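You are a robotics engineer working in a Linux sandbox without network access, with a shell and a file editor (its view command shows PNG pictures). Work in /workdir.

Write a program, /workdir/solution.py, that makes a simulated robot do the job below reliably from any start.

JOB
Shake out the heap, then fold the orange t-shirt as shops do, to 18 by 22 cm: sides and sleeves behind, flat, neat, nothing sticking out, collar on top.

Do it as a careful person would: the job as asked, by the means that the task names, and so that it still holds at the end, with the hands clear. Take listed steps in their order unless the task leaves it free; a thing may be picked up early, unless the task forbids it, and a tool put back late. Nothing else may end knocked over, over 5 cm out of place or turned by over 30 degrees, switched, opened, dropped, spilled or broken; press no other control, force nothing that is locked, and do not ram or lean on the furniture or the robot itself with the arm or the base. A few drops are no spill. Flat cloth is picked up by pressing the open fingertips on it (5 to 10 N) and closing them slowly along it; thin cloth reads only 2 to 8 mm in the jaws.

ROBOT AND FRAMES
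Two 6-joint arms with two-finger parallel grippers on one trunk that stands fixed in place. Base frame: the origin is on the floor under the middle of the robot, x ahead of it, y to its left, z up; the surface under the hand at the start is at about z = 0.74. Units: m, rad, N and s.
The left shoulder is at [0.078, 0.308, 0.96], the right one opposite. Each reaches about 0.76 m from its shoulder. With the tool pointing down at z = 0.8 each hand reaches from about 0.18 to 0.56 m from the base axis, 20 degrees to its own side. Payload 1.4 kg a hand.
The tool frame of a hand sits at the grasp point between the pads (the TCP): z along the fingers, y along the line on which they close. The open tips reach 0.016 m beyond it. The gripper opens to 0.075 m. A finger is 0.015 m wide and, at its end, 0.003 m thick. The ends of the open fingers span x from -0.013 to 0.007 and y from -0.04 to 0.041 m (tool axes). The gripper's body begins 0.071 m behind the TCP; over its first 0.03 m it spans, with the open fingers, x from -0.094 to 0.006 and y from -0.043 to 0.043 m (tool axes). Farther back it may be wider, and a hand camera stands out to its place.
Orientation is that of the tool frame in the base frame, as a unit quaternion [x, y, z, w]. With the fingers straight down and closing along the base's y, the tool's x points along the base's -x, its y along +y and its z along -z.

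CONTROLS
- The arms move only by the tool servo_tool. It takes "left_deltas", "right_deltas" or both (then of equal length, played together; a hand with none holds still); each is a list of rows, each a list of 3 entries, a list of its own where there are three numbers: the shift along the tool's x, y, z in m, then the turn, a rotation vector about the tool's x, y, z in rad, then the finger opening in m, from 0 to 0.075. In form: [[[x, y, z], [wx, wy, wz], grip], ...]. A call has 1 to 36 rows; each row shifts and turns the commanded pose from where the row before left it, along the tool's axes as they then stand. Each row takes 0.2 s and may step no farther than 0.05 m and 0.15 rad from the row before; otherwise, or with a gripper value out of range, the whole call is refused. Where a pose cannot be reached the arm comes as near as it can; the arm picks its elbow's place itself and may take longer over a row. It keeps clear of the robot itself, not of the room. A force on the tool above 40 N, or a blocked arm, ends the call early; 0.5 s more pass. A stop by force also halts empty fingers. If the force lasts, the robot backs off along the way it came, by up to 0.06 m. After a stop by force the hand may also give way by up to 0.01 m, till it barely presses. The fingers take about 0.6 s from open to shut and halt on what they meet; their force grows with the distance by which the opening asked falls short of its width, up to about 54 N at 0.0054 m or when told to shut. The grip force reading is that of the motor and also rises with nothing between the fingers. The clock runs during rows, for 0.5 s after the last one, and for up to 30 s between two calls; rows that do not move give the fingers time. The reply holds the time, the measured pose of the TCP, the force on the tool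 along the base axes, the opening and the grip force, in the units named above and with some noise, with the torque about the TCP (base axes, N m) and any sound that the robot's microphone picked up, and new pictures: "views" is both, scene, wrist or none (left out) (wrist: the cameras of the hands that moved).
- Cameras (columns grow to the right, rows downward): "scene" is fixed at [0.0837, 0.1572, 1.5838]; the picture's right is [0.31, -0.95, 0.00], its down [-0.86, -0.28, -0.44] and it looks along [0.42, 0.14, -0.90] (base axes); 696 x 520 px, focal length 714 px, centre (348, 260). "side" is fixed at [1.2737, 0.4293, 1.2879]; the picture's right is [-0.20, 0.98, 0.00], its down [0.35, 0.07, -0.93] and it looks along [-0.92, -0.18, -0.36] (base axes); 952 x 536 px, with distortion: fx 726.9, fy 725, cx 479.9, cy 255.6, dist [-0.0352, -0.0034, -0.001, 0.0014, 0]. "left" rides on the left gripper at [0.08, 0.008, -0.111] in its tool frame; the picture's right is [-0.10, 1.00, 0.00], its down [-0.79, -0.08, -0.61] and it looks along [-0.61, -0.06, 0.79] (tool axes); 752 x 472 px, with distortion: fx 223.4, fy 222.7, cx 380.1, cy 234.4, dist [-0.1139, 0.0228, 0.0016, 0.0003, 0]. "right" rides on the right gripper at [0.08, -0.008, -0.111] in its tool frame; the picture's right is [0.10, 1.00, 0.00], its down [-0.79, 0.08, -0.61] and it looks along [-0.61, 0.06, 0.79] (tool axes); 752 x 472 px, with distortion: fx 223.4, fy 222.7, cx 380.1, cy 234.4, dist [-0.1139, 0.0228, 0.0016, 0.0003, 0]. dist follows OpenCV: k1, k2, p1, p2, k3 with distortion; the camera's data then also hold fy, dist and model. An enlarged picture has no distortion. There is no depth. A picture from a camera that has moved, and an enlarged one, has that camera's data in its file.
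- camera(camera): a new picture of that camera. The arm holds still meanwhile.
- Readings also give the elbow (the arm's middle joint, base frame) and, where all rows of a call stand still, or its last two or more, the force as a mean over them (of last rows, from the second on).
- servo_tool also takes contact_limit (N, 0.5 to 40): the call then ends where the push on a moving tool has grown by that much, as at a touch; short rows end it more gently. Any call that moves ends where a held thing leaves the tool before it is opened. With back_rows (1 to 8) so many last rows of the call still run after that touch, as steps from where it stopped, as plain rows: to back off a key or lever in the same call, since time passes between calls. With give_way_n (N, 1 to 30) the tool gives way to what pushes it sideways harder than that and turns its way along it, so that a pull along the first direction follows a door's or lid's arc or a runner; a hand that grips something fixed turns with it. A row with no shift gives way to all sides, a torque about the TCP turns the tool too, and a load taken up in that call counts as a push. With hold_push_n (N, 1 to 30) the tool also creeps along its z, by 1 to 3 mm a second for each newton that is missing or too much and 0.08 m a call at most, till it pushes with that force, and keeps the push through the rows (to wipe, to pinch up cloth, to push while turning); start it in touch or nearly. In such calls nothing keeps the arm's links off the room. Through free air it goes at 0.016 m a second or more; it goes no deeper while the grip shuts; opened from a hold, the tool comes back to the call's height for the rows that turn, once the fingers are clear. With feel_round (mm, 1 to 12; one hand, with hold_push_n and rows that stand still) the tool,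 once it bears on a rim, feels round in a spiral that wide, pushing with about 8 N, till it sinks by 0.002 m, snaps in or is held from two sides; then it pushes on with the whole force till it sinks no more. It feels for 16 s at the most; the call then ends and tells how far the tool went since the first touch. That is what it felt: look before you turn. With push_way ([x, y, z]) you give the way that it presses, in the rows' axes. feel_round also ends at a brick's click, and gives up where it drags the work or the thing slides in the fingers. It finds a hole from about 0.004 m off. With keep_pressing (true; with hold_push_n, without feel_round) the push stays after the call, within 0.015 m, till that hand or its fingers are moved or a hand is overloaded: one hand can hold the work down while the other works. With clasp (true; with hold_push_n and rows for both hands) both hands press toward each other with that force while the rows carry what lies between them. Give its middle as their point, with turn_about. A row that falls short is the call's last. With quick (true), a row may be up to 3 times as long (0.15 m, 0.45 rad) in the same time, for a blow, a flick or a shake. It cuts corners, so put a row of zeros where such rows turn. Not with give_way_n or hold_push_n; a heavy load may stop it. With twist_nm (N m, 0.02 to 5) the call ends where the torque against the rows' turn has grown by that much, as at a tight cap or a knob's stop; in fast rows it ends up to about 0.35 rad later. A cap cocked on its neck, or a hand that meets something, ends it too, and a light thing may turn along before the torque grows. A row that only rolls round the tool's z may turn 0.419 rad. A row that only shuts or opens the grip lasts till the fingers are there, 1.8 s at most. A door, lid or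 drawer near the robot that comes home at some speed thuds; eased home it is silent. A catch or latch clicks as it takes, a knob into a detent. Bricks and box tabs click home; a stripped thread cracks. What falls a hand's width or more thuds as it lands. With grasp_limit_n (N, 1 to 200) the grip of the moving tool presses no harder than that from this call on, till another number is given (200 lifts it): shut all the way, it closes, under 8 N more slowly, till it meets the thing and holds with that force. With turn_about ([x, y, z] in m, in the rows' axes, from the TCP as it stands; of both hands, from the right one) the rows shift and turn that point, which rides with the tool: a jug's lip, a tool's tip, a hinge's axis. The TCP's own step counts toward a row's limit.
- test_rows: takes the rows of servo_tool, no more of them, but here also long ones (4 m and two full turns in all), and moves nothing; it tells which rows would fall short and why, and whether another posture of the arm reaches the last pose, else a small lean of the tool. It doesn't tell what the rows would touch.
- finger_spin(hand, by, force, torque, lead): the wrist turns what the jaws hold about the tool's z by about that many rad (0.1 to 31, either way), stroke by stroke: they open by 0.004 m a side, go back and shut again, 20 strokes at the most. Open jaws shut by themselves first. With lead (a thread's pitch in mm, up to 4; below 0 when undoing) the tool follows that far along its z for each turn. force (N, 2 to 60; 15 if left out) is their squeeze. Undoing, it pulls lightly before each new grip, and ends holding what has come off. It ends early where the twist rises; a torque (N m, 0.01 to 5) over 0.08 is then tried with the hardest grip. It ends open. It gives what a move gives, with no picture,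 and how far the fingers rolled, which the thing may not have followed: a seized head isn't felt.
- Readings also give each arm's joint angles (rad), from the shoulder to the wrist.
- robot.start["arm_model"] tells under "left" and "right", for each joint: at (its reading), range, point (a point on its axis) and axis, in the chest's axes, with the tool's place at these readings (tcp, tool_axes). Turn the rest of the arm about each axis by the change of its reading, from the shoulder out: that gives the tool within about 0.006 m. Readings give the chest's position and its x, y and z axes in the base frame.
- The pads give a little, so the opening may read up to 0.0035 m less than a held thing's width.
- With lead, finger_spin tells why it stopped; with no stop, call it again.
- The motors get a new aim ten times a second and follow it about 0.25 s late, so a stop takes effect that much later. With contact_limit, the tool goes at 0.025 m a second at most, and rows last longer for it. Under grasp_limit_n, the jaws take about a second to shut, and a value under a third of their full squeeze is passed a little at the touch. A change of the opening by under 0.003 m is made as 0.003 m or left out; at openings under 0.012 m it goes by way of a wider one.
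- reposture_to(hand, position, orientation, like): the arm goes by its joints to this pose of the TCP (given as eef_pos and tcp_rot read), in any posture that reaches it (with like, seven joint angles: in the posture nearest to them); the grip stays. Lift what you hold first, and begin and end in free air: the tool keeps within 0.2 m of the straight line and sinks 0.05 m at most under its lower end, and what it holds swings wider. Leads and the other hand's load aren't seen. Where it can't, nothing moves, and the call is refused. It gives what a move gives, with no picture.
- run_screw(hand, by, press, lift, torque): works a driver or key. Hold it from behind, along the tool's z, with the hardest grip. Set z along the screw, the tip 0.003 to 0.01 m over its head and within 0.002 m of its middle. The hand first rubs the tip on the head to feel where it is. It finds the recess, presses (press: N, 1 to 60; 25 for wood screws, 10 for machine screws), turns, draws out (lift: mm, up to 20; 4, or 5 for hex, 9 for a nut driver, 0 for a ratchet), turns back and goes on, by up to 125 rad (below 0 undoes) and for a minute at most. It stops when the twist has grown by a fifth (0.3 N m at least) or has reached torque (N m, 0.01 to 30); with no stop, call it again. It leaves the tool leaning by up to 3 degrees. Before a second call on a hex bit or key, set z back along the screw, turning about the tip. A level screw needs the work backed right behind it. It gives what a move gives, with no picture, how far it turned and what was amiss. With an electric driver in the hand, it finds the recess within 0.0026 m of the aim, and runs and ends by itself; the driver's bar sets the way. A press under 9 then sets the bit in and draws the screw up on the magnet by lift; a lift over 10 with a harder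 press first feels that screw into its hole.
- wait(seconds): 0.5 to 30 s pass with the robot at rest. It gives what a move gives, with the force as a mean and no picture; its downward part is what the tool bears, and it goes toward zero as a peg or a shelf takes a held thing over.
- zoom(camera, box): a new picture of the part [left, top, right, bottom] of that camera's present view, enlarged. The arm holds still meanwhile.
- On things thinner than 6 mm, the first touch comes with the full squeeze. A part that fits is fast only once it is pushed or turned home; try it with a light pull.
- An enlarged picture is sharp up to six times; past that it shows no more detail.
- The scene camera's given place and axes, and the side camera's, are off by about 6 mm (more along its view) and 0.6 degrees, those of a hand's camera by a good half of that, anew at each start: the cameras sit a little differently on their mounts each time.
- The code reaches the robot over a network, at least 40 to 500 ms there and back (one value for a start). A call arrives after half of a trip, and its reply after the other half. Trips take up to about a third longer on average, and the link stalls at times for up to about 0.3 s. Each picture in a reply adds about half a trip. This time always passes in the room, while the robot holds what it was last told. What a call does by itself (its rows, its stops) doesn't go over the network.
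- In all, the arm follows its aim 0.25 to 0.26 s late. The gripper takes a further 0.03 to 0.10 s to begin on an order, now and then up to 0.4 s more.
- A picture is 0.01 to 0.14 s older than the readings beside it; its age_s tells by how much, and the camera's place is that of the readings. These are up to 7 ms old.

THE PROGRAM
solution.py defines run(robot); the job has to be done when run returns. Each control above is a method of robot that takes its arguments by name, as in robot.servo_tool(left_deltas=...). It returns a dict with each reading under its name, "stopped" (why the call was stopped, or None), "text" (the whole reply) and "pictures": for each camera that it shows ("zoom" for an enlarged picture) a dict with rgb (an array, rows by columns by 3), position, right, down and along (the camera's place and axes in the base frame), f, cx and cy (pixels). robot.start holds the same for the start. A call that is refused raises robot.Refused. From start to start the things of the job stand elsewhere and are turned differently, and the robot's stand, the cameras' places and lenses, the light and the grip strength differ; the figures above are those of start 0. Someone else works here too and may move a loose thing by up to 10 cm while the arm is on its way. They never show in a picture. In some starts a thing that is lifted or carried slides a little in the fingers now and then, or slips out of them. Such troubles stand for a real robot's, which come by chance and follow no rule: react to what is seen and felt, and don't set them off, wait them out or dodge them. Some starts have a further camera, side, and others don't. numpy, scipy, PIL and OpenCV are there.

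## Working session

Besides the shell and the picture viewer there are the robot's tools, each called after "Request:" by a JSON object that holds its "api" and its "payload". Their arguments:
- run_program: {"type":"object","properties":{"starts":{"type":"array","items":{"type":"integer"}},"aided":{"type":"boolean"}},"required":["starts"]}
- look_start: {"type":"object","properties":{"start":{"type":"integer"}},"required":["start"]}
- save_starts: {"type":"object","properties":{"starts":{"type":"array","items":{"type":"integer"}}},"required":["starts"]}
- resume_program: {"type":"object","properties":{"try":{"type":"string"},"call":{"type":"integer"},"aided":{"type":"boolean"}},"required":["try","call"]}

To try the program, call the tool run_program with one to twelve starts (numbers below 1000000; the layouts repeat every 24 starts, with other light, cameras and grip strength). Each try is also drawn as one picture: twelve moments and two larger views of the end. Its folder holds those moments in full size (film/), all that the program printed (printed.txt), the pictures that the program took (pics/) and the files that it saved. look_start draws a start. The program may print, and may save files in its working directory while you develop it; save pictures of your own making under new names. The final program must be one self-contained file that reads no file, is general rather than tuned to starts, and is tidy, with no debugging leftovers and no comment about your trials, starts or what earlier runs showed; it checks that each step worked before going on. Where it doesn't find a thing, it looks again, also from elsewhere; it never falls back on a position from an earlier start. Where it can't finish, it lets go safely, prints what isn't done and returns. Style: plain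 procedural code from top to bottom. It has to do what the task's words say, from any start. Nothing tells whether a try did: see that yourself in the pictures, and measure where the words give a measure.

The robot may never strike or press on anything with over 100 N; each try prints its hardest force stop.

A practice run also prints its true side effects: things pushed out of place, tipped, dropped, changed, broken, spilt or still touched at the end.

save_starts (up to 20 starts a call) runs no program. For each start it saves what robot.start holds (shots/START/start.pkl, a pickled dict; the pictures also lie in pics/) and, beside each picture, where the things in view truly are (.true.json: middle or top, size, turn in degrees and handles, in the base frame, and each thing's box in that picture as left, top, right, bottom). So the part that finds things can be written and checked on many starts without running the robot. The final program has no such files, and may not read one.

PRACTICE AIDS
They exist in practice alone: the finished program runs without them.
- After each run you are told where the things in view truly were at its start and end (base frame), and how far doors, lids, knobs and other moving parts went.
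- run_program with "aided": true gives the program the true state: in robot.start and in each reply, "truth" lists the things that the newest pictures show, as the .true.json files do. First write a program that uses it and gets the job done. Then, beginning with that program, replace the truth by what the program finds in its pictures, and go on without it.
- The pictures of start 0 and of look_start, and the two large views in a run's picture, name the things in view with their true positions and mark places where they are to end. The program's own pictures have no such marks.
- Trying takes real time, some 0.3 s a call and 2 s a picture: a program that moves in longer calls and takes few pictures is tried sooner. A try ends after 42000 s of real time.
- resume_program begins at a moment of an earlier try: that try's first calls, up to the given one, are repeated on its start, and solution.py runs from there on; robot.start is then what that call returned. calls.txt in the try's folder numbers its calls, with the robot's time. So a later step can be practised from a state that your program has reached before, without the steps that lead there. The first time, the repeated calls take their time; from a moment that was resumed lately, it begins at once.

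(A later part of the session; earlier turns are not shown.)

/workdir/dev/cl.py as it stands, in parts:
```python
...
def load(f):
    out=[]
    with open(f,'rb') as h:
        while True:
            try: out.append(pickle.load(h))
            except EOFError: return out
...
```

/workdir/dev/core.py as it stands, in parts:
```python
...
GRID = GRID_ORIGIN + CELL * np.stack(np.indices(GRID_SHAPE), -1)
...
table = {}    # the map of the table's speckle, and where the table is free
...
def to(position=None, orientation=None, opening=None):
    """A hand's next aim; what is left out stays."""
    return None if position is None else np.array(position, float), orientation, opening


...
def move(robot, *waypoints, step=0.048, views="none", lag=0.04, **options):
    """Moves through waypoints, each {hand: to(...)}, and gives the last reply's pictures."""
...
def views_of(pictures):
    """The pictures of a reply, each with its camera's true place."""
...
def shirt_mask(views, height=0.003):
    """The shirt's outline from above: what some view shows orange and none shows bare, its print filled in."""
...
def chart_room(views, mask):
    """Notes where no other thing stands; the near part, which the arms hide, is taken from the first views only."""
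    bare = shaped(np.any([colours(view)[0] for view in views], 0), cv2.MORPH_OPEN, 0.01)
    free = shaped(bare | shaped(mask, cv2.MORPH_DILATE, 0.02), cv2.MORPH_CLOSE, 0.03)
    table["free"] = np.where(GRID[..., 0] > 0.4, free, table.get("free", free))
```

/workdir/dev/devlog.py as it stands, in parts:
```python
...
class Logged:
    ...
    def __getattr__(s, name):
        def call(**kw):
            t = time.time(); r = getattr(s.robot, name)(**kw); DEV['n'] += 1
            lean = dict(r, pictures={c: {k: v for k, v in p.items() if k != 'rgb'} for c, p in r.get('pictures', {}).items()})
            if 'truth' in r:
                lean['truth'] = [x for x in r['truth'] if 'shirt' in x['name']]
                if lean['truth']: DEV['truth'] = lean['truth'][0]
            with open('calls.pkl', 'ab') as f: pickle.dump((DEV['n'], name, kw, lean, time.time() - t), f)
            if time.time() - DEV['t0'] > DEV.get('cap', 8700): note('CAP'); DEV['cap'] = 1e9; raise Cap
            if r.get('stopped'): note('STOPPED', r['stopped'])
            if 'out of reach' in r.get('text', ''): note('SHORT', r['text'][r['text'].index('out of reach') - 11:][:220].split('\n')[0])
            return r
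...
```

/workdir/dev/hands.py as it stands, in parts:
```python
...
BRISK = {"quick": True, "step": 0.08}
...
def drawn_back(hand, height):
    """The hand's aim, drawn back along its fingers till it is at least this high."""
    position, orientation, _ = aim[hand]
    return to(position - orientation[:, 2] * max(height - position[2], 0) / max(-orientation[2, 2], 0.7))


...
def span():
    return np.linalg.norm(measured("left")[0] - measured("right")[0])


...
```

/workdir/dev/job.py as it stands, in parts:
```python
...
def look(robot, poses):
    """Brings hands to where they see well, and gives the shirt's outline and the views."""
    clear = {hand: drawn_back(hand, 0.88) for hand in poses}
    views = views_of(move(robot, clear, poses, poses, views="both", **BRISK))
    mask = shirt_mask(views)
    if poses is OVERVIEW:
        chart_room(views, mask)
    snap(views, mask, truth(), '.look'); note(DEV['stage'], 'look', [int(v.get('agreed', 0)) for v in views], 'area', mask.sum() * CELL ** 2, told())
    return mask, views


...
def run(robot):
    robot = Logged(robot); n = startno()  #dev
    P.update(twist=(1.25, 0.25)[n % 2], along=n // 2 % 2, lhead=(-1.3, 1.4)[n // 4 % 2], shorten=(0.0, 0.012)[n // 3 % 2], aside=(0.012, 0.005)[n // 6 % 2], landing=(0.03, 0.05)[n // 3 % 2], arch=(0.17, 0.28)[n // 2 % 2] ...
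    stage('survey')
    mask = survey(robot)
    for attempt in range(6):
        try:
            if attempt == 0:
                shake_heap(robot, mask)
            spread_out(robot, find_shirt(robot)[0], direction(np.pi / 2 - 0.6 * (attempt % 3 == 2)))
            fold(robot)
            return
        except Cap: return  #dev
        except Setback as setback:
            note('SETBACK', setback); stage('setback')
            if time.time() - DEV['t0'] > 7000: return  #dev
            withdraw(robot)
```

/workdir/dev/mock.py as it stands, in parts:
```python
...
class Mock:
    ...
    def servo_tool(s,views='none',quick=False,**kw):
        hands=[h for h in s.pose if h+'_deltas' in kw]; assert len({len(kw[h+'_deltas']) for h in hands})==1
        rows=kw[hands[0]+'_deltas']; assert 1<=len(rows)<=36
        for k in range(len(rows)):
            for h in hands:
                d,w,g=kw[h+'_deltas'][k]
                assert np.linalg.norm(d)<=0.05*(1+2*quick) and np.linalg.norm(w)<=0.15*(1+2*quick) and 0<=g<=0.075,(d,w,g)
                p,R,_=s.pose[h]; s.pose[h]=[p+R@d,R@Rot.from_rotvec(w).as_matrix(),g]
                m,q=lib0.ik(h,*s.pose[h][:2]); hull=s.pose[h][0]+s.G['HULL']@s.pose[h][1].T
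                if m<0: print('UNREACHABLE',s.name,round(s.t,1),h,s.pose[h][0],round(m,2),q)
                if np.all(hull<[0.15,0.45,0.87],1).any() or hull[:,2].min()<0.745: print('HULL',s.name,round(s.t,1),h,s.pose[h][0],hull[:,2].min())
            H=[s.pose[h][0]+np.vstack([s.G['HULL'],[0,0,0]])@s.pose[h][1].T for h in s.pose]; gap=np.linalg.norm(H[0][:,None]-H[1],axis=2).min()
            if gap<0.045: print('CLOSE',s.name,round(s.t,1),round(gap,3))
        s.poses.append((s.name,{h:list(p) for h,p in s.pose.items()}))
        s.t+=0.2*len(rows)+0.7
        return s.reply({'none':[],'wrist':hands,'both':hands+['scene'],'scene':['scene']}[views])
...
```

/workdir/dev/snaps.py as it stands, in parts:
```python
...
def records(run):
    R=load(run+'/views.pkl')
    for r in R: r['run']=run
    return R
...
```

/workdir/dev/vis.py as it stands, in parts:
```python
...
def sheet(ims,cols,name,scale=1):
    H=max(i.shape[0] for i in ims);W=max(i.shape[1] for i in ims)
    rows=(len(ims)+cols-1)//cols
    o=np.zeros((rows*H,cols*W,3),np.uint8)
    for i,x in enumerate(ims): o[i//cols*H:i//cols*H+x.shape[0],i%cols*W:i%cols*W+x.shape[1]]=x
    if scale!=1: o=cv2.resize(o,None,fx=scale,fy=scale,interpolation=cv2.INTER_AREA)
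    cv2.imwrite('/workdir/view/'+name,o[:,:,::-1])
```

```bash
cd /workdir/dev; python - <<'E'
s=open('job.py').read()
s=s.replace('''    clear = {hand: drawn_back(hand, 0.88) for hand in poses}
    views = views_of(move(robot, clear, poses, poses, views="both", **BRISK))
''','''    ways = [{hand: drawn_back(hand, 0.88) for hand in poses}]
    if span() < 0.22:  # the hands stand side by side, and have to pass each other before they turn
        ways.append({"left": to(ways[0]["left"][0] + (0.01, 0.15, 0.02))})
    views = views_of(move(robot, *ways, poses, poses, views="both", **BRISK))
''')
s=s.replace("> 7000: return","> 5200: return")
open('job.py','w').write(s)
s=open('devlog.py').read()
s=s.replace("DEV.get('cap', 8700)","DEV.get('cap', 7000)")
open('devlog.py','w').write(s)
s=open('mock.py').read()
s=s.replace("if gap<0.045:","if gap<(0.015 if s.name in ('drag','half','end') else 0.045):")
open('mock.py','w').write(s)
E
cat core.py hands.py job.py devlog.py > ../solution.py; python mock.py 64 69; BASIN=0.465,0.248,0.7 python mock.py 65 70 71; grep -h "place\|closed" /tmp/000_start65/log.txt | cut -c1-150; BASIN=0.44,0.12,0.7 python mock.py 66
cat > t8.py <<'E'
import glob,re,numpy as np,core,time,pickle
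from core import *
from snaps import *
ims=[]
for run in sorted(glob.glob('/workdir/runs/014_start*')):
    table.clear(); table.update(pickle.load(open(run+'/table.pkl','rb'))); f0=table['free'].copy()
    R=[r for r in records(run) if r['tag'] in('near.look','heap.look')]
    r=R[-1]; V=views(r); m=shirt_mask(V); chart_room(V,m)
    im=np.dstack([f0*200,table['free']*200,m*255]).astype(np.uint8)[::-1,::-1][20:,130:-20]; ims.append(np.ascontiguousarray(im))
sheet(ims,4,'a.png',0.6)
E
python t8.py
```

```text
64 time 157.2
69 time 159.20000000000002
HULL turn 113.0 right [0.262 0.235 0.766] 0.8224679206549471
HULL turn 118.3 right [0.262 0.235 0.766] 0.8224679206549471
65 time 156.0
70 time 160.20000000000002
HULL turn 116.0 right [0.262 0.235 0.766] 0.8224679206549464
HULL turn 121.3 right [0.262 0.235 0.766] 0.8224679206549464
71 time 159.40000000000003
[11 t23.7]   closed left bite 0.034 -0.004 head 0 tilt 0.04 off 0 lag [-0.  0.  0.] 0 w 0.004 50.0
[17 t39.3]   closed right bite 0.034 -0.004 head -3 tilt 0.04 off 0 lag [0. 0. 0.] 0 w 0.004 50.0
[25 t54.3]   closed right bite 0.03 -0.002 head 135 tilt 0.04 off 0 lag [0. 0. 0.] 0 w 0.004 50.0
[33 t68.9]   closed left bite 0.03 0.006 head -106 tilt 0.04 off 0 lag [0. 0. 0.] 0 w 0.004 50.0
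[38 t76.0] place [0.305 0.17 ] 96.8299 0.0461
[40 t83.4] place [0.305 0.17 ] 96.8299 0.0461
[43 t89.9]   closed left bite 0.028 0.009 head -22 tilt 0.04 off 3 lag [0. 0. 0.] 0 w 0.004 50.0
[43 t89.9]   closed right bite 0.028 0.009 head 7 tilt 0.6 off 0 lag [-0. -0.  0.] 0 w 0.004 50.0
[46 t95.0] place [0.305 0.17 ] 96.8299 0.0366
[48 t101.4] place [0.305 0.17 ] 96.8299 0.0366
[51 t107.9]   closed left bite 0.028 0.009 head -22 tilt 0.04 off 3 lag [-0.  0.  0.] 0 w 0.004 50.0
[51 t107.9]   closed right bite 0.028 0.009 head 7 tilt 0.6 off 0 lag [-0. -0. -0.] 0 w 0.004 50.0
[54 t113.0] place [0.345 0.23 ] 96.8299 0.0549
[56 t119.6] place [0.345 0.23 ] 96.8299 0.0549
[59 t126.1]   closed left bite 0.03 0.006 head 97 tilt 0.44 off 0 lag [-0.  0. -0.] 0 w 0.004 50.0
[64 t137.0]   closed left bite 0.028 0.009 head -83 tilt 0.52 off 0 lag [-0.  0. -0.] 0 w 0.004 50.0
[64 t137.0]   closed right bite 0.028 0.009 head 97 tilt 0.52 off 0 lag [-0. -0. -0.] 0 w 0.004 50.0
[69 t148.5]   closed left bite 0.028 0.009 head -90 tilt 0.52 off 0 lag [-0.  0. -0.] 0 w 0.004 50.0
[69 t148.5]   closed right bite 0.028 0.009 head 90 tilt 0.52 off 0 lag [-0. -0. -0.] 0 w 0.004 50.0
66 time 157.4
```

View /workdir/view/a.png

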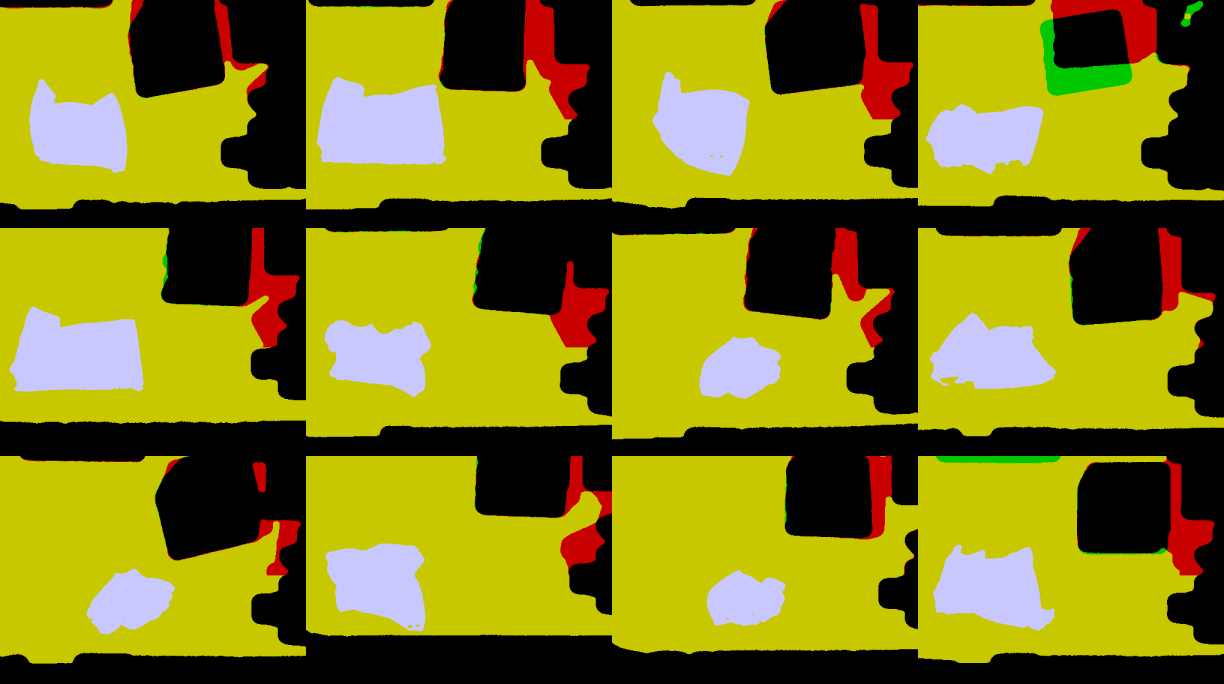

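```bash
cd /workdir/dev; python - <<'E'
s=open('core.py').read()
s=s.replace('''"""Notes where no other thing stands; the near part, which the arms hide, is taken from the first views only."""''','''"""Notes where no other thing stands; the parts that the arms may hide stay as the first views showed them."""''')
s=s.replace('np.where(GRID[..., 0] > 0.4, free,','np.where((GRID[..., 0] > 0.4) & (GRID[..., 1] > -0.08), free,')
open('core.py','w').write(s)
s=open('job.py').read()
s=s.replace("twist=(1.25, 0.25)","twist=(1.25, 0.5)")
open('job.py','w').write(s)
E
cat core.py hands.py job.py devlog.py > ../solution.py; python mock.py 64; BASIN=0.465,0.248,0.7 python mock.py 65
```

```text
64 time 157.2
HULL turn 113.0 right [0.262 0.235 0.766] 0.8226036627314222
HULL turn 118.3 right [0.262 0.235 0.766] 0.8226036627314222
HULL turn 118.3 right [0.257 0.225 0.796] 0.8526036627314222
65 time 156.0
```

Request:
{"api": "run_program", "payload": {"starts": [64,65,66,67,68,69,70,71,72,73,74,75], "aided": true}}

```text
start 64: the program ran to its end; ended at 187 s after 81 calls; force stops 0; side effects: none; picture: runs/015_start64/film.png
truly, at the start (base frame, m): orange t-shirt middle [0.473, 0.269, 0.772], its own corners (two of the hem, then the upper outer ends) [[0.394, 0.265, 0.741], [0.466, 0.273, 0.741], [0.522, 0.171, 0.741], [0.418, 0.346, 0.741]], the middle of its top edge [0.557, 0.247, 0.745], 21% lying open; red mailer left inner wall middle [0.39, -0.258, 0.741], turned to 0.0 degrees (shut 90.0, open 0.0); red mailer left wall top middle [0.39, -0.293, 0.741], turned to 0.0 degrees (shut 90.0, open 0.0); red mailer left front ear middle [0.305, -0.341, 0.741], turned to -0.0 degrees (shut 90.0, open 0.0); red mailer left outer wall middle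 [0.39, -0.329, 0.741], turned to -0.0 degrees (shut 90.0, open 0.0)
truly, at the end (base frame, m): orange t-shirt middle [0.287, 0.396, 0.753], its own corners (two of the hem, then the upper outer ends) [[0.307, 0.33, 0.742], [0.225, 0.163, 0.745], [0.183, 0.468, 0.761], [0.409, 0.359, 0.745]], the middle of its top edge [0.375, 0.559, 0.742], 40% lying open; red mailer left inner wall middle [0.39, -0.258, 0.741], turned to 0.0 degrees (shut 90.0, open 0.0); red mailer left wall top middle [0.39, -0.293, 0.741], turned to 0.0 degrees (shut 90.0, open 0.0); red mailer left outer wall middle [0.39, -0.329, 0.741], turned to -0.0 degrees (shut 90.0, open 0.0); red mailer left front ear middle [0.305, -0.341, 0.741], turned to -0.0 degrees (shut 90.0, open 0.0); red mailer left back ear middle [0.475, -0.341, 0.741], turned to 0.0 degrees (shut 90.0, open 0.0)
truly, parts that move: red mailer left inner wall turns from 90 (shut) to 0 (open) degrees: 0 at the start, 0 to 0 on the way, 0 at the end; red mailer left wall top turns from 90 (shut) to 0 (open) degrees: 0 at the start, 0 to 0 on the way, 0 at the end; red mailer left front ear turns from 90 (shut) to 0 (open) degrees: -0 at the start, -0 to -0 on the way, -0 at the end; red mailer left outer wall turns from 90 (shut) to 0 (open) degrees: -0 at the start, -0 to -0 on the way, -0 at the end; red mailer left back ear turns from 90 (shut) to 0 (open) degrees: 0 at the start, 0 to 0 on the way, 0 at the end; red mailer front wall turns from 90 (shut) to 0 (open) degrees: 0 at the start, 0 to 0 on the way, 0 at the end; red mailer left lid wing turns from 90 (shut) to 0 (open) degrees: 0 at the start, 0 to 0 on the way, 0 at the end; red mailer back wall turns from 90 (shut) to 0 (open) degrees: -0 at the start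, -0 to -0 on the way, -0 at the end

start 65: the program ran to its end; ended at 182 s after 67 calls; force stops 0; side effects: none; picture: runs/015_start65/film.png
truly, at the start (base frame, m): orange t-shirt middle [0.373, 0.319, 0.772], its own corners (two of the hem, then the upper outer ends) [[0.294, 0.315, 0.741], [0.366, 0.324, 0.741], [0.422, 0.221, 0.741], [0.318, 0.396, 0.741]], the middle of its top edge [0.457, 0.297, 0.745], 21% lying open; red mailer left inner wall middle [0.29, -0.208, 0.741], turned to 0.0 degrees (shut 90.0, open 0.0); red mailer left wall top middle [0.29, -0.243, 0.741], turned to 0.0 degrees (shut 90.0, open 0.0); red mailer left outer wall middle [0.29, -0.279, 0.741], turned to -0.0 degrees (shut 90.0, open 0.0); enamel basin middle [0.618, -0.012, 0.78], turned -84.0 degrees; red mailer left front ear middle [0.205, -0.291, 0.741], turned to -0.0 degrees (shut 90.0, open 0.0); red mailer left back ear middle [0.375, -0.291, 0.741], turned to 0.0 degrees (shut 90.0, open 0.0)
truly, at the end (base frame, m): orange t-shirt middle [0.275, 0.443, 0.753], its own corners (two of the hem, then the upper outer ends) [[0.374, 0.364, 0.745], [0.249, 0.221, 0.744], [0.43, 0.407, 0.747], [0.319, 0.52, 0.742]], the middle of its top edge [0.273, 0.57, 0.742], 39% lying open; red mailer left inner wall middle [0.29, -0.208, 0.741], turned to 0.0 degrees (shut 90.0, open 0.0); red mailer left wall top middle [0.29, -0.243, 0.741], turned to 0.0 degrees (shut 90.0, open 0.0); red mailer left outer wall middle [0.29, -0.279, 0.741], turned to -0.0 degrees (shut 90.0, open 0.0); red mailer left back ear middle [0.375, -0.291, 0.741], turned to 0.0 degrees (shut 90.0, open 0.0); red mailer left front ear middle [0.205, -0.291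, 0.741], turned to -0.0 degrees (shut 90.0, open 0.0); enamel basin middle [0.618, -0.012, 0.78], turned -84.0 degrees
truly, parts that move: red mailer left inner wall turns from 90 (shut) to 0 (open) degrees: 0 at the start, 0 to 0 on the way, 0 at the end; red mailer left wall top turns from 90 (shut) to 0 (open) degrees: 0 at the start, 0 to 0 on the way, 0 at the end; red mailer left outer wall turns from 90 (shut) to 0 (open) degrees: -0 at the start, -0 to -0 on the way, -0 at the end; red mailer left front ear turns from 90 (shut) to 0 (open) degrees: -0 at the start, -0 to -0 on the way, -0 at the end; red mailer left back ear turns from 90 (shut) to 0 (open) degrees: 0 at the start, 0 to 0 on the way, 0 at the end; red mailer left lid wing turns from 90 (shut) to 0 (open) degrees: 0 at the start, 0 to 0 on the way, 0 at the end; red mailer back wall turns from 90 (shut) to 0 (open) degrees: -0 at the start, -0 to -0 on the way, -0 at the end; red mailer front wall turns from 90 (shut) to 0 (open) degrees: 0 at the start, 0 to 0 on the way, 0 at the end

start 66: the program ran to its end; ended at 239 s after 94 calls; force stops 0; side effects: none; picture: runs/015_start66/film.png
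truly, at the start (base frame, m): orange t-shirt middle [0.373, 0.319, 0.772], its own corners (two of the hem, then the upper outer ends) [[0.294, 0.315, 0.741], [0.366, 0.324, 0.741], [0.422, 0.221, 0.741], [0.318, 0.396, 0.741]], the middle of its top edge [0.457, 0.297, 0.745], 21% lying open; red mailer left back ear middle [0.375, -0.291, 0.741], turned to 0.0 degrees (shut 90.0, open 0.0); red mailer left lid wing middle [0.461, -0.299, 0.741], turned to 0.0 degrees (shut 90.0, open 0.0); red mailer back wall middle [0.377, -0.4, 0.741], turned to -0.0 degrees (shut 90.0, open 0.0); red mailer left outer wall middle [0.29, -0.279, 0.741], turned to -0.0 degrees (shut 90.0, open 0.0); red mailer lid middle [0.461, -0.4, 0.741], turned to -0.0 degrees (shut 90.0, open 0.0); red mailer left wall top middle [0.29, -0.243, 0.741], turned to 0.0 degrees (shut 90.0, open 0.0); red mailer left inner wall middle [0.29, -0.208, 0.741], turned to 0.0 degrees (shut 90.0, open 0.0); red mailer middle [0.29, -0.4, 0.741], turned -90.0 degrees; red mailer tuck flap middle [0.543, -0.4, 0.741], turned to -0.0 degrees (shut 90.0, open 0.0); red mailer left front ear middle [0.205, -0.291, 0.741], turned to -0.0 degrees (shut 90.0, open 0.0); red mailer right back ear middle [0.375, -0.509, 0.741], turned to 0.0 degrees (shut 90.0, open 0.0); red mailer right lid wing middle [0.461, -0.501, 0.741], turned to 0.0 degrees (shut 90.0, open 0.0); red mailer front wall middle [0.204, -0.4, 0.741], turned to 0.0 degrees (shut 90.0, open 0.0); red mailer right outer wall middle [0.29, -0.521, 0.741], turned to -0.0 degrees (shut 90.0, open 0.0); leaflet middle [0.679, -0.43, 0.873], turned -90.0 degrees
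truly, at the end (base frame, m): orange t-shirt middle [0.297, 0.391, 0.749], its own corners (two of the hem, then the upper outer ends) [[0.261, 0.378, 0.742], [0.183, 0.16, 0.747], [0.465, 0.247, 0.75], [0.303, 0.516, 0.741]], the middle of its top edge [0.439, 0.477, 0.747], 62% lying open; red mailer left inner wall middle [0.29, -0.208, 0.741], turned to 0.0 degrees (shut 90.0, open 0.0); red mailer left wall top middle [0.29, -0.243, 0.741], turned to 0.0 degrees (shut 90.0, open 0.0); red mailer left outer wall middle [0.29, -0.279, 0.741], turned to -0.0 degrees (shut 90.0, open 0.0); red mailer left back ear middle [0.375, -0.291, 0.741], turned to 0.0 degrees (shut 90.0, open 0.0); red mailer left front ear middle [0.205, -0.291, 0.741], turned to -0.0 degrees (shut 90.0, open 0.0); red mailer left lid wing middle [0.461, -0.299, 0.741], turned to 0.0 degrees (shut 90.0, open 0.0); enamel basin middle [0.631, 0.022, 0.78], turned -88.0 degrees
truly, parts that move: red mailer left back ear turns from 90 (shut) to 0 (open) degrees: 0 at the start, 0 to 0 on the way, 0 at the end; red mailer left lid wing turns from 90 (shut) to 0 (open) degrees: 0 at the start, 0 to 0 on the way, 0 at the end; red mailer back wall turns from 90 (shut) to 0 (open) degrees: -0 at the start, -0 to -0 on the way, -0 at the end; red mailer left outer wall turns from 90 (shut) to 0 (open) degrees: -0 at the start, -0 to -0 on the way, -0 at the end; red mailer lid turns from 90 (shut) to 0 (open) degrees: -0 at the start, -0 to -0 on the way, -0 at the end; red mailer left wall top turns from 90 (shut) to 0 (open) degrees: 0 at the start, 0 to 0 on the way, 0 at the end; red mailer left inner wall turns from 90 (shut) to 0 (open) degrees: 0 at the start, 0 to 0 on the way, 0 at the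 end; red mailer tuck flap turns from 90 (shut) to 0 (open) degrees: -0 at the start, -0 to -0 on the way, -0 at the end

start 67: the program ran to its end; ended at 226 s after 93 calls; force stops 0; side effects: none; picture: runs/015_start67/film.png
truly, at the start (base frame, m): orange t-shirt middle [0.373, 0.319, 0.772], its own corners (two of the hem, then the upper outer ends) [[0.294, 0.315, 0.741], [0.366, 0.324, 0.741], [0.422, 0.221, 0.741], [0.318, 0.396, 0.741]], the middle of its top edge [0.457, 0.297, 0.745], 21% lying open; red mailer left inner wall middle [0.29, -0.208, 0.741], turned to 0.0 degrees (shut 90.0, open 0.0); red mailer left wall top middle [0.29, -0.243, 0.741], turned to 0.0 degrees (shut 90.0, open 0.0); red mailer left outer wall middle [0.29, -0.279, 0.741], turned to -0.0 degrees (shut 90.0, open 0.0); enamel basin middle [0.594, -0.006, 0.78], turned -78.0 degrees; red mailer left front ear middle [0.205, -0.291, 0.741], turned to -0.0 degrees (shut 90.0, open 0.0); red mailer left back ear middle [0.375, -0.291, 0.741], turned to 0.0 degrees (shut 90.0, open 0.0); red mailer left lid wing middle [0.461, -0.299, 0.741], turned to 0.0 degrees (shut 90.0, open 0.0)
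truly, at the end (base frame, m): orange t-shirt middle [0.279, 0.357, 0.752], its own corners (two of the hem, then the upper outer ends) [[0.391, 0.379, 0.742], [0.225, 0.17, 0.744], [0.356, 0.186, 0.741], [0.225, 0.539, 0.741]], the middle of its top edge [0.39, 0.414, 0.742], 42% lying open; red mailer left inner wall middle [0.29, -0.208, 0.741], turned to 0.0 degrees (shut 90.0, open 0.0); red mailer left wall top middle [0.29, -0.243, 0.741], turned to 0.0 degrees (shut 90.0, open 0.0); red mailer left outer wall middle [0.29, -0.279, 0.741], turned to -0.0 degrees (shut 90.0, open 0.0); red mailer left back ear middle [0.375, -0.291, 0.741], turned to 0.0 degrees (shut 90.0, open 0.0); red mailer left front ear middle [0.205, -0.291, 0.741], turned to -0.0 degrees (shut 90.0, open 0.0); enamel basin middle [0.594, -0.006, 0.78], turned -78.0 degrees; red mailer left lid wing middle [0.461, -0.299, 0.741], turned to 0.0 degrees (shut 90.0, open 0.0)
truly, parts that move: red mailer left inner wall turns from 90 (shut) to 0 (open) degrees: 0 at the start, 0 to 0 on the way, 0 at the end; red mailer left wall top turns from 90 (shut) to 0 (open) degrees: 0 at the start, 0 to 0 on the way, 0 at the end; red mailer left outer wall turns from 90 (shut) to 0 (open) degrees: -0 at the start, -0 to -0 on the way, -0 at the end; red mailer left front ear turns from 90 (shut) to 0 (open) degrees: -0 at the start, -0 to -0 on the way, -0 at the end; red mailer left back ear turns from 90 (shut) to 0 (open) degrees: 0 at the start, 0 to 0 on the way, 0 at the end; red mailer left lid wing turns from 90 (shut) to 0 (open) degrees: 0 at the start, 0 to 0 on the way, 0 at the end; red mailer back wall turns from 90 (shut) to 0 (open) degrees: -0 at the start, -0 to -0 on the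 way, -0 at the end; red mailer front wall turns from 90 (shut) to 0 (open) degrees: 0 at the start, 0 to 0 on the way, 0 at the end

start 68: the program ran to its end; ended at 224 s after 89 calls; force stops 0; side effects: boat tee is still touched; picture: runs/015_start68/film.png
truly, at the start (base frame, m): orange t-shirt middle [0.367, 0.251, 0.772], its own corners (two of the hem, then the upper outer ends) [[0.446, 0.255, 0.741], [0.374, 0.246, 0.741], [0.318, 0.349, 0.741], [0.422, 0.174, 0.741]], the middle of its top edge [0.283, 0.273, 0.745], 20% lying open; red mailer left inner wall middle [0.29, -0.258, 0.741], turned to 0.0 degrees (shut 90.0, open 0.0); red mailer left wall top middle [0.29, -0.293, 0.741], turned to 0.0 degrees (shut 90.0, open 0.0); enamel basin middle [0.616, -0.065, 0.78], turned -86.0 degrees; red mailer left outer wall middle [0.29, -0.329, 0.741], turned to -0.0 degrees (shut 90.0, open 0.0); red mailer left front ear middle [0.205, -0.341, 0.741], turned to -0.0 degrees (shut 90.0, open 0.0); red mailer left back ear middle [0.375, -0.341, 0.741], turned to 0.0 degrees (shut 90.0, open 0.0)
truly, at the end (base frame, m): orange t-shirt middle [0.458, 0.137, 0.803], its own corners (two of the hem, then the upper outer ends) [[0.418, 0.155, 0.747], [0.478, -0.046, 0.846], [0.38, 0.084, 0.744], [0.463, 0.262, 0.741]], the middle of its top edge [0.46, 0.306, 0.824], 19% lying open; enamel basin middle [0.616, -0.065, 0.78], turned -86.0 degrees; red mailer left inner wall middle [0.29, -0.258, 0.741], turned to 0.0 degrees (shut 90.0, open 0.0); red mailer left wall top middle [0.29, -0.293, 0.741], turned to 0.0 degrees (shut 90.0, open 0.0); red mailer left outer wall middle [0.29, -0.329, 0.741], turned to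 -0.0 degrees (shut 90.0, open 0.0); red mailer left front ear middle [0.205, -0.341, 0.741], turned to -0.0 degrees (shut 90.0, open 0.0); leaflet middle [0.871, 0.34, 0.873], turned 90.0 degrees; red mailer middle [0.29, -0.45, 0.741], turned -90.0 degrees
truly, parts that move: red mailer left inner wall turns from 90 (shut) to 0 (open) degrees: 0 at the start, 0 to 0 on the way, 0 at the end; red mailer left wall top turns from 90 (shut) to 0 (open) degrees: 0 at the start, 0 to 0 on the way, 0 at the end; red mailer left outer wall turns from 90 (shut) to 0 (open) degrees: -0 at the start, -0 to -0 on the way, -0 at the end; red mailer left front ear turns from 90 (shut) to 0 (open) degrees: -0 at the start, -0 to -0 on the way, -0 at the end; red mailer left back ear turns from 90 (shut) to 0 (open) degrees: 0 at the start, 0 to 0 on the way, 0 at the end; red mailer left lid wing turns from 90 (shut) to 0 (open) degrees: 0 at the start, 0 to 0 on the way, 0 at the end; red mailer back wall turns from 90 (shut) to 0 (open) degrees: -0 at the start, -0 to -0 on the way, -0 at the end; red mailer front wall turns from 90 (shut) to 0 (open) degrees: 0 at the start, 0 to 0 on the way, 0 at the end

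start 69: the program ran to its end; ended at 235 s after 93 calls; force stops 0; side effects: none; picture: runs/015_start69/film.png
truly, at the start (base frame, m): orange t-shirt middle [0.417, 0.251, 0.772], its own corners (two of the hem, then the upper outer ends) [[0.496, 0.255, 0.741], [0.424, 0.246, 0.741], [0.368, 0.349, 0.741], [0.472, 0.174, 0.741]], the middle of its top edge [0.333, 0.273, 0.745], 20% lying open; red mailer left back ear middle [0.425, -0.341, 0.741], turned to 0.0 degrees (shut 90.0, open 0.0); red mailer left wall top middle [0.34, -0.293, 0.741], turned to 0.0 degrees (shut 90.0, open 0.0); red mailer left outer wall middle [0.34, -0.329, 0.741], turned to -0.0 degrees (shut 90.0, open 0.0); red mailer left inner wall middle [0.34, -0.258, 0.741], turned to 0.0 degrees (shut 90.0, open 0.0); red mailer left lid wing middle [0.511, -0.349, 0.741], turned to 0.0 degrees (shut 90.0, open 0.0); red mailer left front ear middle [0.255, -0.341, 0.741], turned to -0.0 degrees (shut 90.0, open 0.0); red mailer back wall middle [0.427, -0.45, 0.741], turned to -0.0 degrees (shut 90.0, open 0.0); red mailer middle [0.34, -0.45, 0.741], turned -90.0 degrees; red mailer lid middle [0.511, -0.45, 0.741], turned to -0.0 degrees (shut 90.0, open 0.0); red mailer front wall middle [0.254, -0.45, 0.741], turned to 0.0 degrees (shut 90.0, open 0.0); red mailer tuck flap middle [0.593, -0.45, 0.741], turned to -0.0 degrees (shut 90.0, open 0.0); red mailer right back ear middle [0.425, -0.559, 0.741], turned to 0.0 degrees (shut 90.0, open 0.0); red mailer right lid wing middle [0.511, -0.551, 0.741], turned to 0.0 degrees (shut 90.0, open 0.0); red mailer right outer wall middle [0.34, -0.571, 0.741], turned to -0.0 degrees (shut 90.0, open 0.0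); red mailer right front ear middle [0.255, -0.559, 0.741], turned to -0.0 degrees (shut 90.0, open 0.0)
truly, at the end (base frame, m): orange t-shirt middle [0.309, 0.4, 0.748], its own corners (two of the hem, then the upper outer ends) [[0.227, 0.184, 0.742], [0.297, 0.414, 0.742], [0.236, 0.478, 0.761], [0.446, 0.262, 0.745]], the middle of its top edge [0.45, 0.505, 0.746], 61% lying open; red mailer left inner wall middle [0.34, -0.258, 0.741], turned to 0.0 degrees (shut 90.0, open 0.0); red mailer left wall top middle [0.34, -0.293, 0.741], turned to 0.0 degrees (shut 90.0, open 0.0); red mailer left outer wall middle [0.34, -0.329, 0.741], turned to -0.0 degrees (shut 90.0, open 0.0); red mailer left front ear middle [0.255, -0.341, 0.741], turned to -0.0 degrees (shut 90.0, open 0.0); red mailer left back ear middle [0.425, -0.341, 0.741], turned to 0.0 degrees (shut 90.0, open 0.0)
truly, parts that move: red mailer left back ear turns from 90 (shut) to 0 (open) degrees: 0 at the start, 0 to 0 on the way, 0 at the end; red mailer left wall top turns from 90 (shut) to 0 (open) degrees: 0 at the start, 0 to 0 on the way, 0 at the end; red mailer left outer wall turns from 90 (shut) to 0 (open) degrees: -0 at the start, -0 to -0 on the way, -0 at the end; red mailer left inner wall turns from 90 (shut) to 0 (open) degrees: 0 at the start, 0 to 0 on the way, 0 at the end; red mailer left lid wing turns from 90 (shut) to 0 (open) degrees: 0 at the start, 0 to 0 on the way, 0 at the end; red mailer left front ear turns from 90 (shut) to 0 (open) degrees: -0 at the start, -0 to -0 on the way, -0 at the end; red mailer back wall turns from 90 (shut) to 0 (open) degrees: -0 at the start, -0 to -0 on the way, -0 at the end; red mailer lid turns from 90 (shut) to 0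 (open) degrees: -0 at the start, -0 to -0 on the way, -0 at the end

start 70: the program ran to its end; ended at 240 s after 97 calls; force stops 0; side effects: boat tee is still touched; picture: runs/015_start70/film.png
truly, at the start (base frame, m): orange t-shirt middle [0.373, 0.269, 0.772], its own corners (two of the hem, then the upper outer ends) [[0.294, 0.265, 0.741], [0.366, 0.274, 0.741], [0.422, 0.171, 0.741], [0.318, 0.346, 0.741]], the middle of its top edge [0.457, 0.247, 0.745], 21% lying open; red mailer left inner wall middle [0.29, -0.258, 0.741], turned to 0.0 degrees (shut 90.0, open 0.0); red mailer left wall top middle [0.29, -0.293, 0.741], turned to 0.0 degrees (shut 90.0, open 0.0); enamel basin middle [0.602, -0.046, 0.78], turned -76.0 degrees; red mailer left outer wall middle [0.29, -0.329, 0.741], turned to -0.0 degrees (shut 90.0, open 0.0); red mailer left front ear middle [0.205, -0.341, 0.741], turned to -0.0 degrees (shut 90.0, open 0.0); red mailer left back ear middle [0.375, -0.341, 0.741], turned to 0.0 degrees (shut 90.0, open 0.0)
truly, at the end (base frame, m): orange t-shirt middle [0.431, 0.119, 0.773], its own corners (two of the hem, then the upper outer ends) [[0.463, -0.086, 0.851], [0.434, 0.084, 0.758], [0.424, 0.297, 0.741], [0.441, 0.042, 0.741]], the middle of its top edge [0.443, 0.251, 0.741], 23% lying open; enamel basin middle [0.602, -0.046, 0.78], turned -76.0 degrees; red mailer left inner wall middle [0.29, -0.258, 0.741], turned to 0.0 degrees (shut 90.0, open 0.0); red mailer left lid wing middle [0.461, -0.349, 0.741], turned to 0.0 degrees (shut 90.0, open 0.0); red mailer left back ear middle [0.375, -0.341, 0.741], turned to 0.0 degrees (shut 90.0, open 0.0); red mailer left wall top middle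 [0.29, -0.293, 0.741], turned to 0.0 degrees (shut 90.0, open 0.0); red mailer left outer wall middle [0.29, -0.329, 0.741], turned to -0.0 degrees (shut 90.0, open 0.0); red mailer lid middle [0.461, -0.45, 0.741], turned to -0.0 degrees (shut 90.0, open 0.0); red mailer left front ear middle [0.205, -0.341, 0.741], turned to -0.0 degrees (shut 90.0, open 0.0); red mailer tuck flap middle [0.543, -0.45, 0.741], turned to -0.0 degrees (shut 90.0, open 0.0); red mailer back wall middle [0.377, -0.45, 0.741], turned to -0.0 degrees (shut 90.0, open 0.0); red mailer middle [0.29, -0.45, 0.741], turned -90.0 degrees; leaflet middle [0.679, -0.48, 0.873], turned -90.0 degrees
truly, parts that move: red mailer left inner wall turns from 90 (shut) to 0 (open) degrees: 0 at the start, 0 to 0 on the way, 0 at the end; red mailer left wall top turns from 90 (shut) to 0 (open) degrees: 0 at the start, 0 to 0 on the way, 0 at the end; red mailer left outer wall turns from 90 (shut) to 0 (open) degrees: -0 at the start, -0 to -0 on the way, -0 at the end; red mailer left front ear turns from 90 (shut) to 0 (open) degrees: -0 at the start, -0 to -0 on the way, -0 at the end; red mailer left back ear turns from 90 (shut) to 0 (open) degrees: 0 at the start, 0 to 0 on the way, 0 at the end; red mailer left lid wing turns from 90 (shut) to 0 (open) degrees: 0 at the start, 0 to 0 on the way, 0 at the end; red mailer back wall turns from 90 (shut) to 0 (open) degrees: -0 at the start, -0 to -0 on the way, -0 at the end; red mailer front wall turns from 90 (shut) to 0 (open) degrees: 0 at the start, 0 to 0 on the way, 0 at the end

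start 71: the program ran to its end; ended at 281 s after 120 calls; force stops 0; side effects: boat tee is still touched; picture: runs/015_start71/film.png
truly, at the start (base frame, m): orange t-shirt middle [0.367, 0.351, 0.772], its own corners (two of the hem, then the upper outer ends) [[0.446, 0.355, 0.741], [0.374, 0.346, 0.741], [0.318, 0.449, 0.741], [0.422, 0.274, 0.741]], the middle of its top edge [0.283, 0.373, 0.745], 20% lying open; red mailer left inner wall middle [0.29, -0.158, 0.741], turned to 0.0 degrees (shut 90.0, open 0.0); red mailer left wall top middle [0.29, -0.193, 0.741], turned to 0.0 degrees (shut 90.0, open 0.0); red mailer left outer wall middle [0.29, -0.229, 0.741], turned to -0.0 degrees (shut 90.0, open 0.0); red mailer left front ear middle [0.205, -0.241, 0.741], turned to -0.0 degrees (shut 90.0, open 0.0); red mailer left back ear middle [0.375, -0.241, 0.741], turned to 0.0 degrees (shut 90.0, open 0.0); enamel basin middle [0.598, 0.039, 0.78], turned -81.0 degrees; red mailer left lid wing middle [0.461, -0.249, 0.741], turned to 0.0 degrees (shut 90.0, open 0.0)
truly, at the end (base frame, m): orange t-shirt middle [0.448, 0.125, 0.81], its own corners (two of the hem, then the upper outer ends) [[0.415, 0.074, 0.742], [0.475, -0.144, 0.843], [0.42, 0.149, 0.776], [0.441, 0.372, 0.85]], the middle of its top edge [0.476, 0.247, 0.742], 22% lying open; red mailer left lid wing middle [0.461, -0.249, 0.741], turned to 0.0 degrees (shut 90.0, open 0.0); red mailer left back ear middle [0.375, -0.241, 0.741], turned to 0.0 degrees (shut 90.0, open 0.0); red mailer left inner wall middle [0.29, -0.158, 0.741], turned to 0.0 degrees (shut 90.0, open 0.0); red mailer left wall top middle [0.29, -0.193, 0.741], turned to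 0.0 degrees (shut 90.0, open 0.0); red mailer left outer wall middle [0.29, -0.229, 0.741], turned to -0.0 degrees (shut 90.0, open 0.0); red mailer lid middle [0.461, -0.35, 0.741], turned to -0.0 degrees (shut 90.0, open 0.0); enamel basin middle [0.601, 0.032, 0.78], turned -81.0 degrees; red mailer tuck flap middle [0.543, -0.35, 0.741], turned to -0.0 degrees (shut 90.0, open 0.0); red mailer back wall middle [0.377, -0.35, 0.741], turned to -0.0 degrees (shut 90.0, open 0.0); red mailer middle [0.29, -0.35, 0.741], turned -90.0 degrees; red mailer left front ear middle [0.205, -0.241, 0.741], turned to -0.0 degrees (shut 90.0, open 0.0); leaflet middle [0.679, -0.38, 0.873], turned -90.0 degrees; red mailer front wall middle [0.204, -0.35, 0.741], turned to 0.0 degrees (shut 90.0, open 0.0); red mailer right outer wall middle [0.29, -0.471, 0.741], turned to -0.0 degrees (shut 90.0, open 0.0); red mailer right front ear middle [0.205, -0.459, 0.741], turned to -0.0 degrees (shut 90.0, open 0.0)
truly, parts that move: red mailer left inner wall turns from 90 (shut) to 0 (open) degrees: 0 at the start, 0 to 0 on the way, 0 at the end; red mailer left wall top turns from 90 (shut) to 0 (open) degrees: 0 at the start, 0 to 0 on the way, 0 at the end; red mailer left outer wall turns from 90 (shut) to 0 (open) degrees: -0 at the start, -0 to -0 on the way, -0 at the end; red mailer left front ear turns from 90 (shut) to 0 (open) degrees: -0 at the start, -0 to -0 on the way, -0 at the end; red mailer left back ear turns from 90 (shut) to 0 (open) degrees: 0 at the start, 0 to 0 on the way, 0 at the end; red mailer left lid wing turns from 90 (shut) to 0 (open) degrees: 0 at the start, 0 to 0 on the way, 0 at the end; red mailer back wall turns from 90 (shut) to 0 (open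) degrees: -0 at the start, -0 to -0 on the way, -0 at the end; red mailer front wall turns from 90 (shut) to 0 (open) degrees: 0 at the start, 0 to 0 on the way, 0 at the end

start 72: the program ran to its end; ended at 200 s after 75 calls; force stops 0; side effects: boat tee is still touched; picture: runs/015_start72/film.png
truly, at the start (base frame, m): orange t-shirt middle [0.417, 0.351, 0.772], its own corners (two of the hem, then the upper outer ends) [[0.496, 0.355, 0.741], [0.424, 0.346, 0.741], [0.368, 0.449, 0.741], [0.472, 0.274, 0.741]], the middle of its top edge [0.333, 0.373, 0.745], 20% lying open; red mailer left inner wall middle [0.34, -0.158, 0.741], turned to 0.0 degrees (shut 90.0, open 0.0); red mailer left wall top middle [0.34, -0.193, 0.741], turned to 0.0 degrees (shut 90.0, open 0.0); red mailer left outer wall middle [0.34, -0.229, 0.741], turned to -0.0 degrees (shut 90.0, open 0.0); red mailer left front ear middle [0.255, -0.241, 0.741], turned to -0.0 degrees (shut 90.0, open 0.0); red mailer left back ear middle [0.425, -0.241, 0.741], turned to 0.0 degrees (shut 90.0, open 0.0); enamel basin middle [0.654, 0.015, 0.78], turned -88.0 degrees; red mailer left lid wing middle [0.511, -0.249, 0.741], turned to 0.0 degrees (shut 90.0, open 0.0)
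truly, at the end (base frame, m): orange t-shirt middle [0.46, 0.129, 0.804], its own corners (two of the hem, then the upper outer ends) [[0.408, -0.029, 0.751], [0.447, -0.092, 0.818], [0.485, 0.128, 0.741], [0.423, 0.269, 0.75]], the middle of its top edge [0.461, 0.33, 0.852], 24% lying open; red mailer left inner wall middle [0.34, -0.158, 0.741], turned to 0.0 degrees (shut 90.0, open 0.0); red mailer left back ear middle [0.425, -0.241, 0.741], turned to 0.0 degrees (shut 90.0, open 0.0); red mailer left wall top middle [0.34, -0.193, 0.741], turned to 0.0 degrees (shut 90.0, open 0.0); red mailer left lid wing middle [0.511, -0.249, 0.741], turned to 0.0 degrees (shut 90.0, open 0.0); red mailer left outer wall middle [0.34, -0.229, 0.741], turned to -0.0 degrees (shut 90.0, open 0.0); enamel basin middle [0.654, 0.015, 0.78], turned -88.0 degrees; red mailer back wall middle [0.427, -0.35, 0.741], turned to -0.0 degrees (shut 90.0, open 0.0); red mailer left front ear middle [0.255, -0.241, 0.741], turned to -0.0 degrees (shut 90.0, open 0.0); red mailer lid middle [0.511, -0.35, 0.741], turned to -0.0 degrees (shut 90.0, open 0.0); red mailer middle [0.34, -0.35, 0.741], turned -90.0 degrees; red mailer tuck flap middle [0.593, -0.35, 0.741], turned to -0.0 degrees (shut 90.0, open 0.0); red mailer front wall middle [0.254, -0.35, 0.741], turned to 0.0 degrees (shut 90.0, open 0.0); red mailer right lid wing middle [0.511, -0.451, 0.741], turned to 0.0 degrees (shut 90.0, open 0.0); red mailer right back ear middle [0.425, -0.459, 0.741], turned to 0.0 degrees (shut 90.0, open 0.0); leaflet middle [0.729, -0.38, 0.873], turned -90.0 degrees
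truly, parts that move: red mailer left inner wall turns from 90 (shut) to 0 (open) degrees: 0 at the start, 0 to 0 on the way, 0 at the end; red mailer left wall top turns from 90 (shut) to 0 (open) degrees: 0 at the start, 0 to 0 on the way, 0 at the end; red mailer left outer wall turns from 90 (shut) to 0 (open) degrees: -0 at the start, -0 to -0 on the way, -0 at the end; red mailer left front ear turns from 90 (shut) to 0 (open) degrees: -0 at the start, -0 to -0 on the way, -0 at the end; red mailer left back ear turns from 90 (shut) to 0 (open) degrees: 0 at the start, 0 to 0 on the way, 0 at the end; red mailer left lid wing turns from 90 (shut) to 0 (open) degrees: 0 at the start, 0 to 0 on the way, 0 at the end; red mailer front wall turns from 90 (shut) to 0 (open) degrees: 0 at the start, 0 to 0 on the way, 0 at the end; red mailer back wall turns from 90 (shut) to 0 (open) degrees: -0 at the start, -0 to -0 on the way, -0 at the end

start 73: the program ran to its end; ended at 188 s after 72 calls; force stops 0; side effects: none; picture: runs/015_start73/film.png
truly, at the start (base frame, m): orange t-shirt middle [0.373, 0.269, 0.772], its own corners (two of the hem, then the upper outer ends) [[0.294, 0.265, 0.741], [0.366, 0.274, 0.741], [0.422, 0.171, 0.741], [0.318, 0.346, 0.741]], the middle of its top edge [0.457, 0.247, 0.745], 21% lying open; red mailer left inner wall middle [0.29, -0.258, 0.741], turned to 0.0 degrees (shut 90.0, open 0.0); red mailer left wall top middle [0.29, -0.293, 0.741], turned to 0.0 degrees (shut 90.0, open 0.0); enamel basin middle [0.627, -0.062, 0.78], turned -95.0 degrees; red mailer left outer wall middle [0.29, -0.329, 0.741], turned to -0.0 degrees (shut 90.0, open 0.0); red mailer left front ear middle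 [0.205, -0.341, 0.741], turned to -0.0 degrees (shut 90.0, open 0.0); red mailer left back ear middle [0.375, -0.341, 0.741], turned to 0.0 degrees (shut 90.0, open 0.0)
truly, at the end (base frame, m): orange t-shirt middle [0.263, 0.404, 0.753], its own corners (two of the hem, then the upper outer ends) [[0.241, 0.271, 0.742], [0.254, 0.18, 0.752], [0.266, 0.46, 0.741], [0.237, 0.585, 0.741]], the middle of its top edge [0.267, 0.577, 0.742], 36% lying open; red mailer left inner wall middle [0.29, -0.258, 0.741], turned to 0.0 degrees (shut 90.0, open 0.0); red mailer left wall top middle [0.29, -0.293, 0.741], turned to 0.0 degrees (shut 90.0, open 0.0); red mailer left outer wall middle [0.29, -0.329, 0.741], turned to -0.0 degrees (shut 90.0, open 0.0); enamel basin middle [0.627, -0.062, 0.78], turned -95.0 degrees; red mailer left front ear middle [0.205, -0.341, 0.741], turned to -0.0 degrees (shut 90.0, open 0.0)
truly, parts that move: red mailer left inner wall turns from 90 (shut) to 0 (open) degrees: 0 at the start, 0 to 0 on the way, 0 at the end; red mailer left wall top turns from 90 (shut) to 0 (open) degrees: 0 at the start, 0 to 0 on the way, 0 at the end; red mailer left outer wall turns from 90 (shut) to 0 (open) degrees: -0 at the start, -0 to -0 on the way, -0 at the end; red mailer left front ear turns from 90 (shut) to 0 (open) degrees: -0 at the start, -0 to -0 on the way, -0 at the end; red mailer left back ear turns from 90 (shut) to 0 (open) degrees: 0 at the start, 0 to 0 on the way, 0 at the end; red mailer left lid wing turns from 90 (shut) to 0 (open) degrees: 0 at the start, 0 to 0 on the way, 0 at the end; red mailer back wall turns from 90 (shut) to 0 (open) degrees: -0 at the start, -0 to -0 on the way, -0 at the end; red mailer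 front wall turns from 90 (shut) to 0 (open) degrees: 0 at the start, 0 to 0 on the way, 0 at the end

start 74: the program ran to its end; ended at 230 s after 96 calls; force stops 0; side effects: boat tee is still touched; picture: runs/015_start74/film.png
truly, at the start (base frame, m): orange t-shirt middle [0.373, 0.369, 0.772], its own corners (two of the hem, then the upper outer ends) [[0.294, 0.365, 0.741], [0.366, 0.374, 0.741], [0.422, 0.271, 0.741], [0.318, 0.446, 0.741]], the middle of its top edge [0.457, 0.347, 0.745], 21% lying open; red mailer left inner wall middle [0.29, -0.158, 0.741], turned to 0.0 degrees (shut 90.0, open 0.0); red mailer left wall top middle [0.29, -0.193, 0.741], turned to 0.0 degrees (shut 90.0, open 0.0); red mailer left outer wall middle [0.29, -0.229, 0.741], turned to -0.0 degrees (shut 90.0, open 0.0); red mailer left front ear middle [0.205, -0.241, 0.741], turned to -0.0 degrees (shut 90.0, open 0.0); red mailer left back ear middle [0.375, -0.241, 0.741], turned to 0.0 degrees (shut 90.0, open 0.0); red mailer left lid wing middle [0.461, -0.249, 0.741], turned to 0.0 degrees (shut 90.0, open 0.0); enamel basin middle [0.61, 0.02, 0.78], turned -79.0 degrees; red mailer middle [0.29, -0.35, 0.741], turned -90.0 degrees; red mailer front wall middle [0.204, -0.35, 0.741], turned to 0.0 degrees (shut 90.0, open 0.0); red mailer back wall middle [0.377, -0.35, 0.741], turned to -0.0 degrees (shut 90.0, open 0.0)
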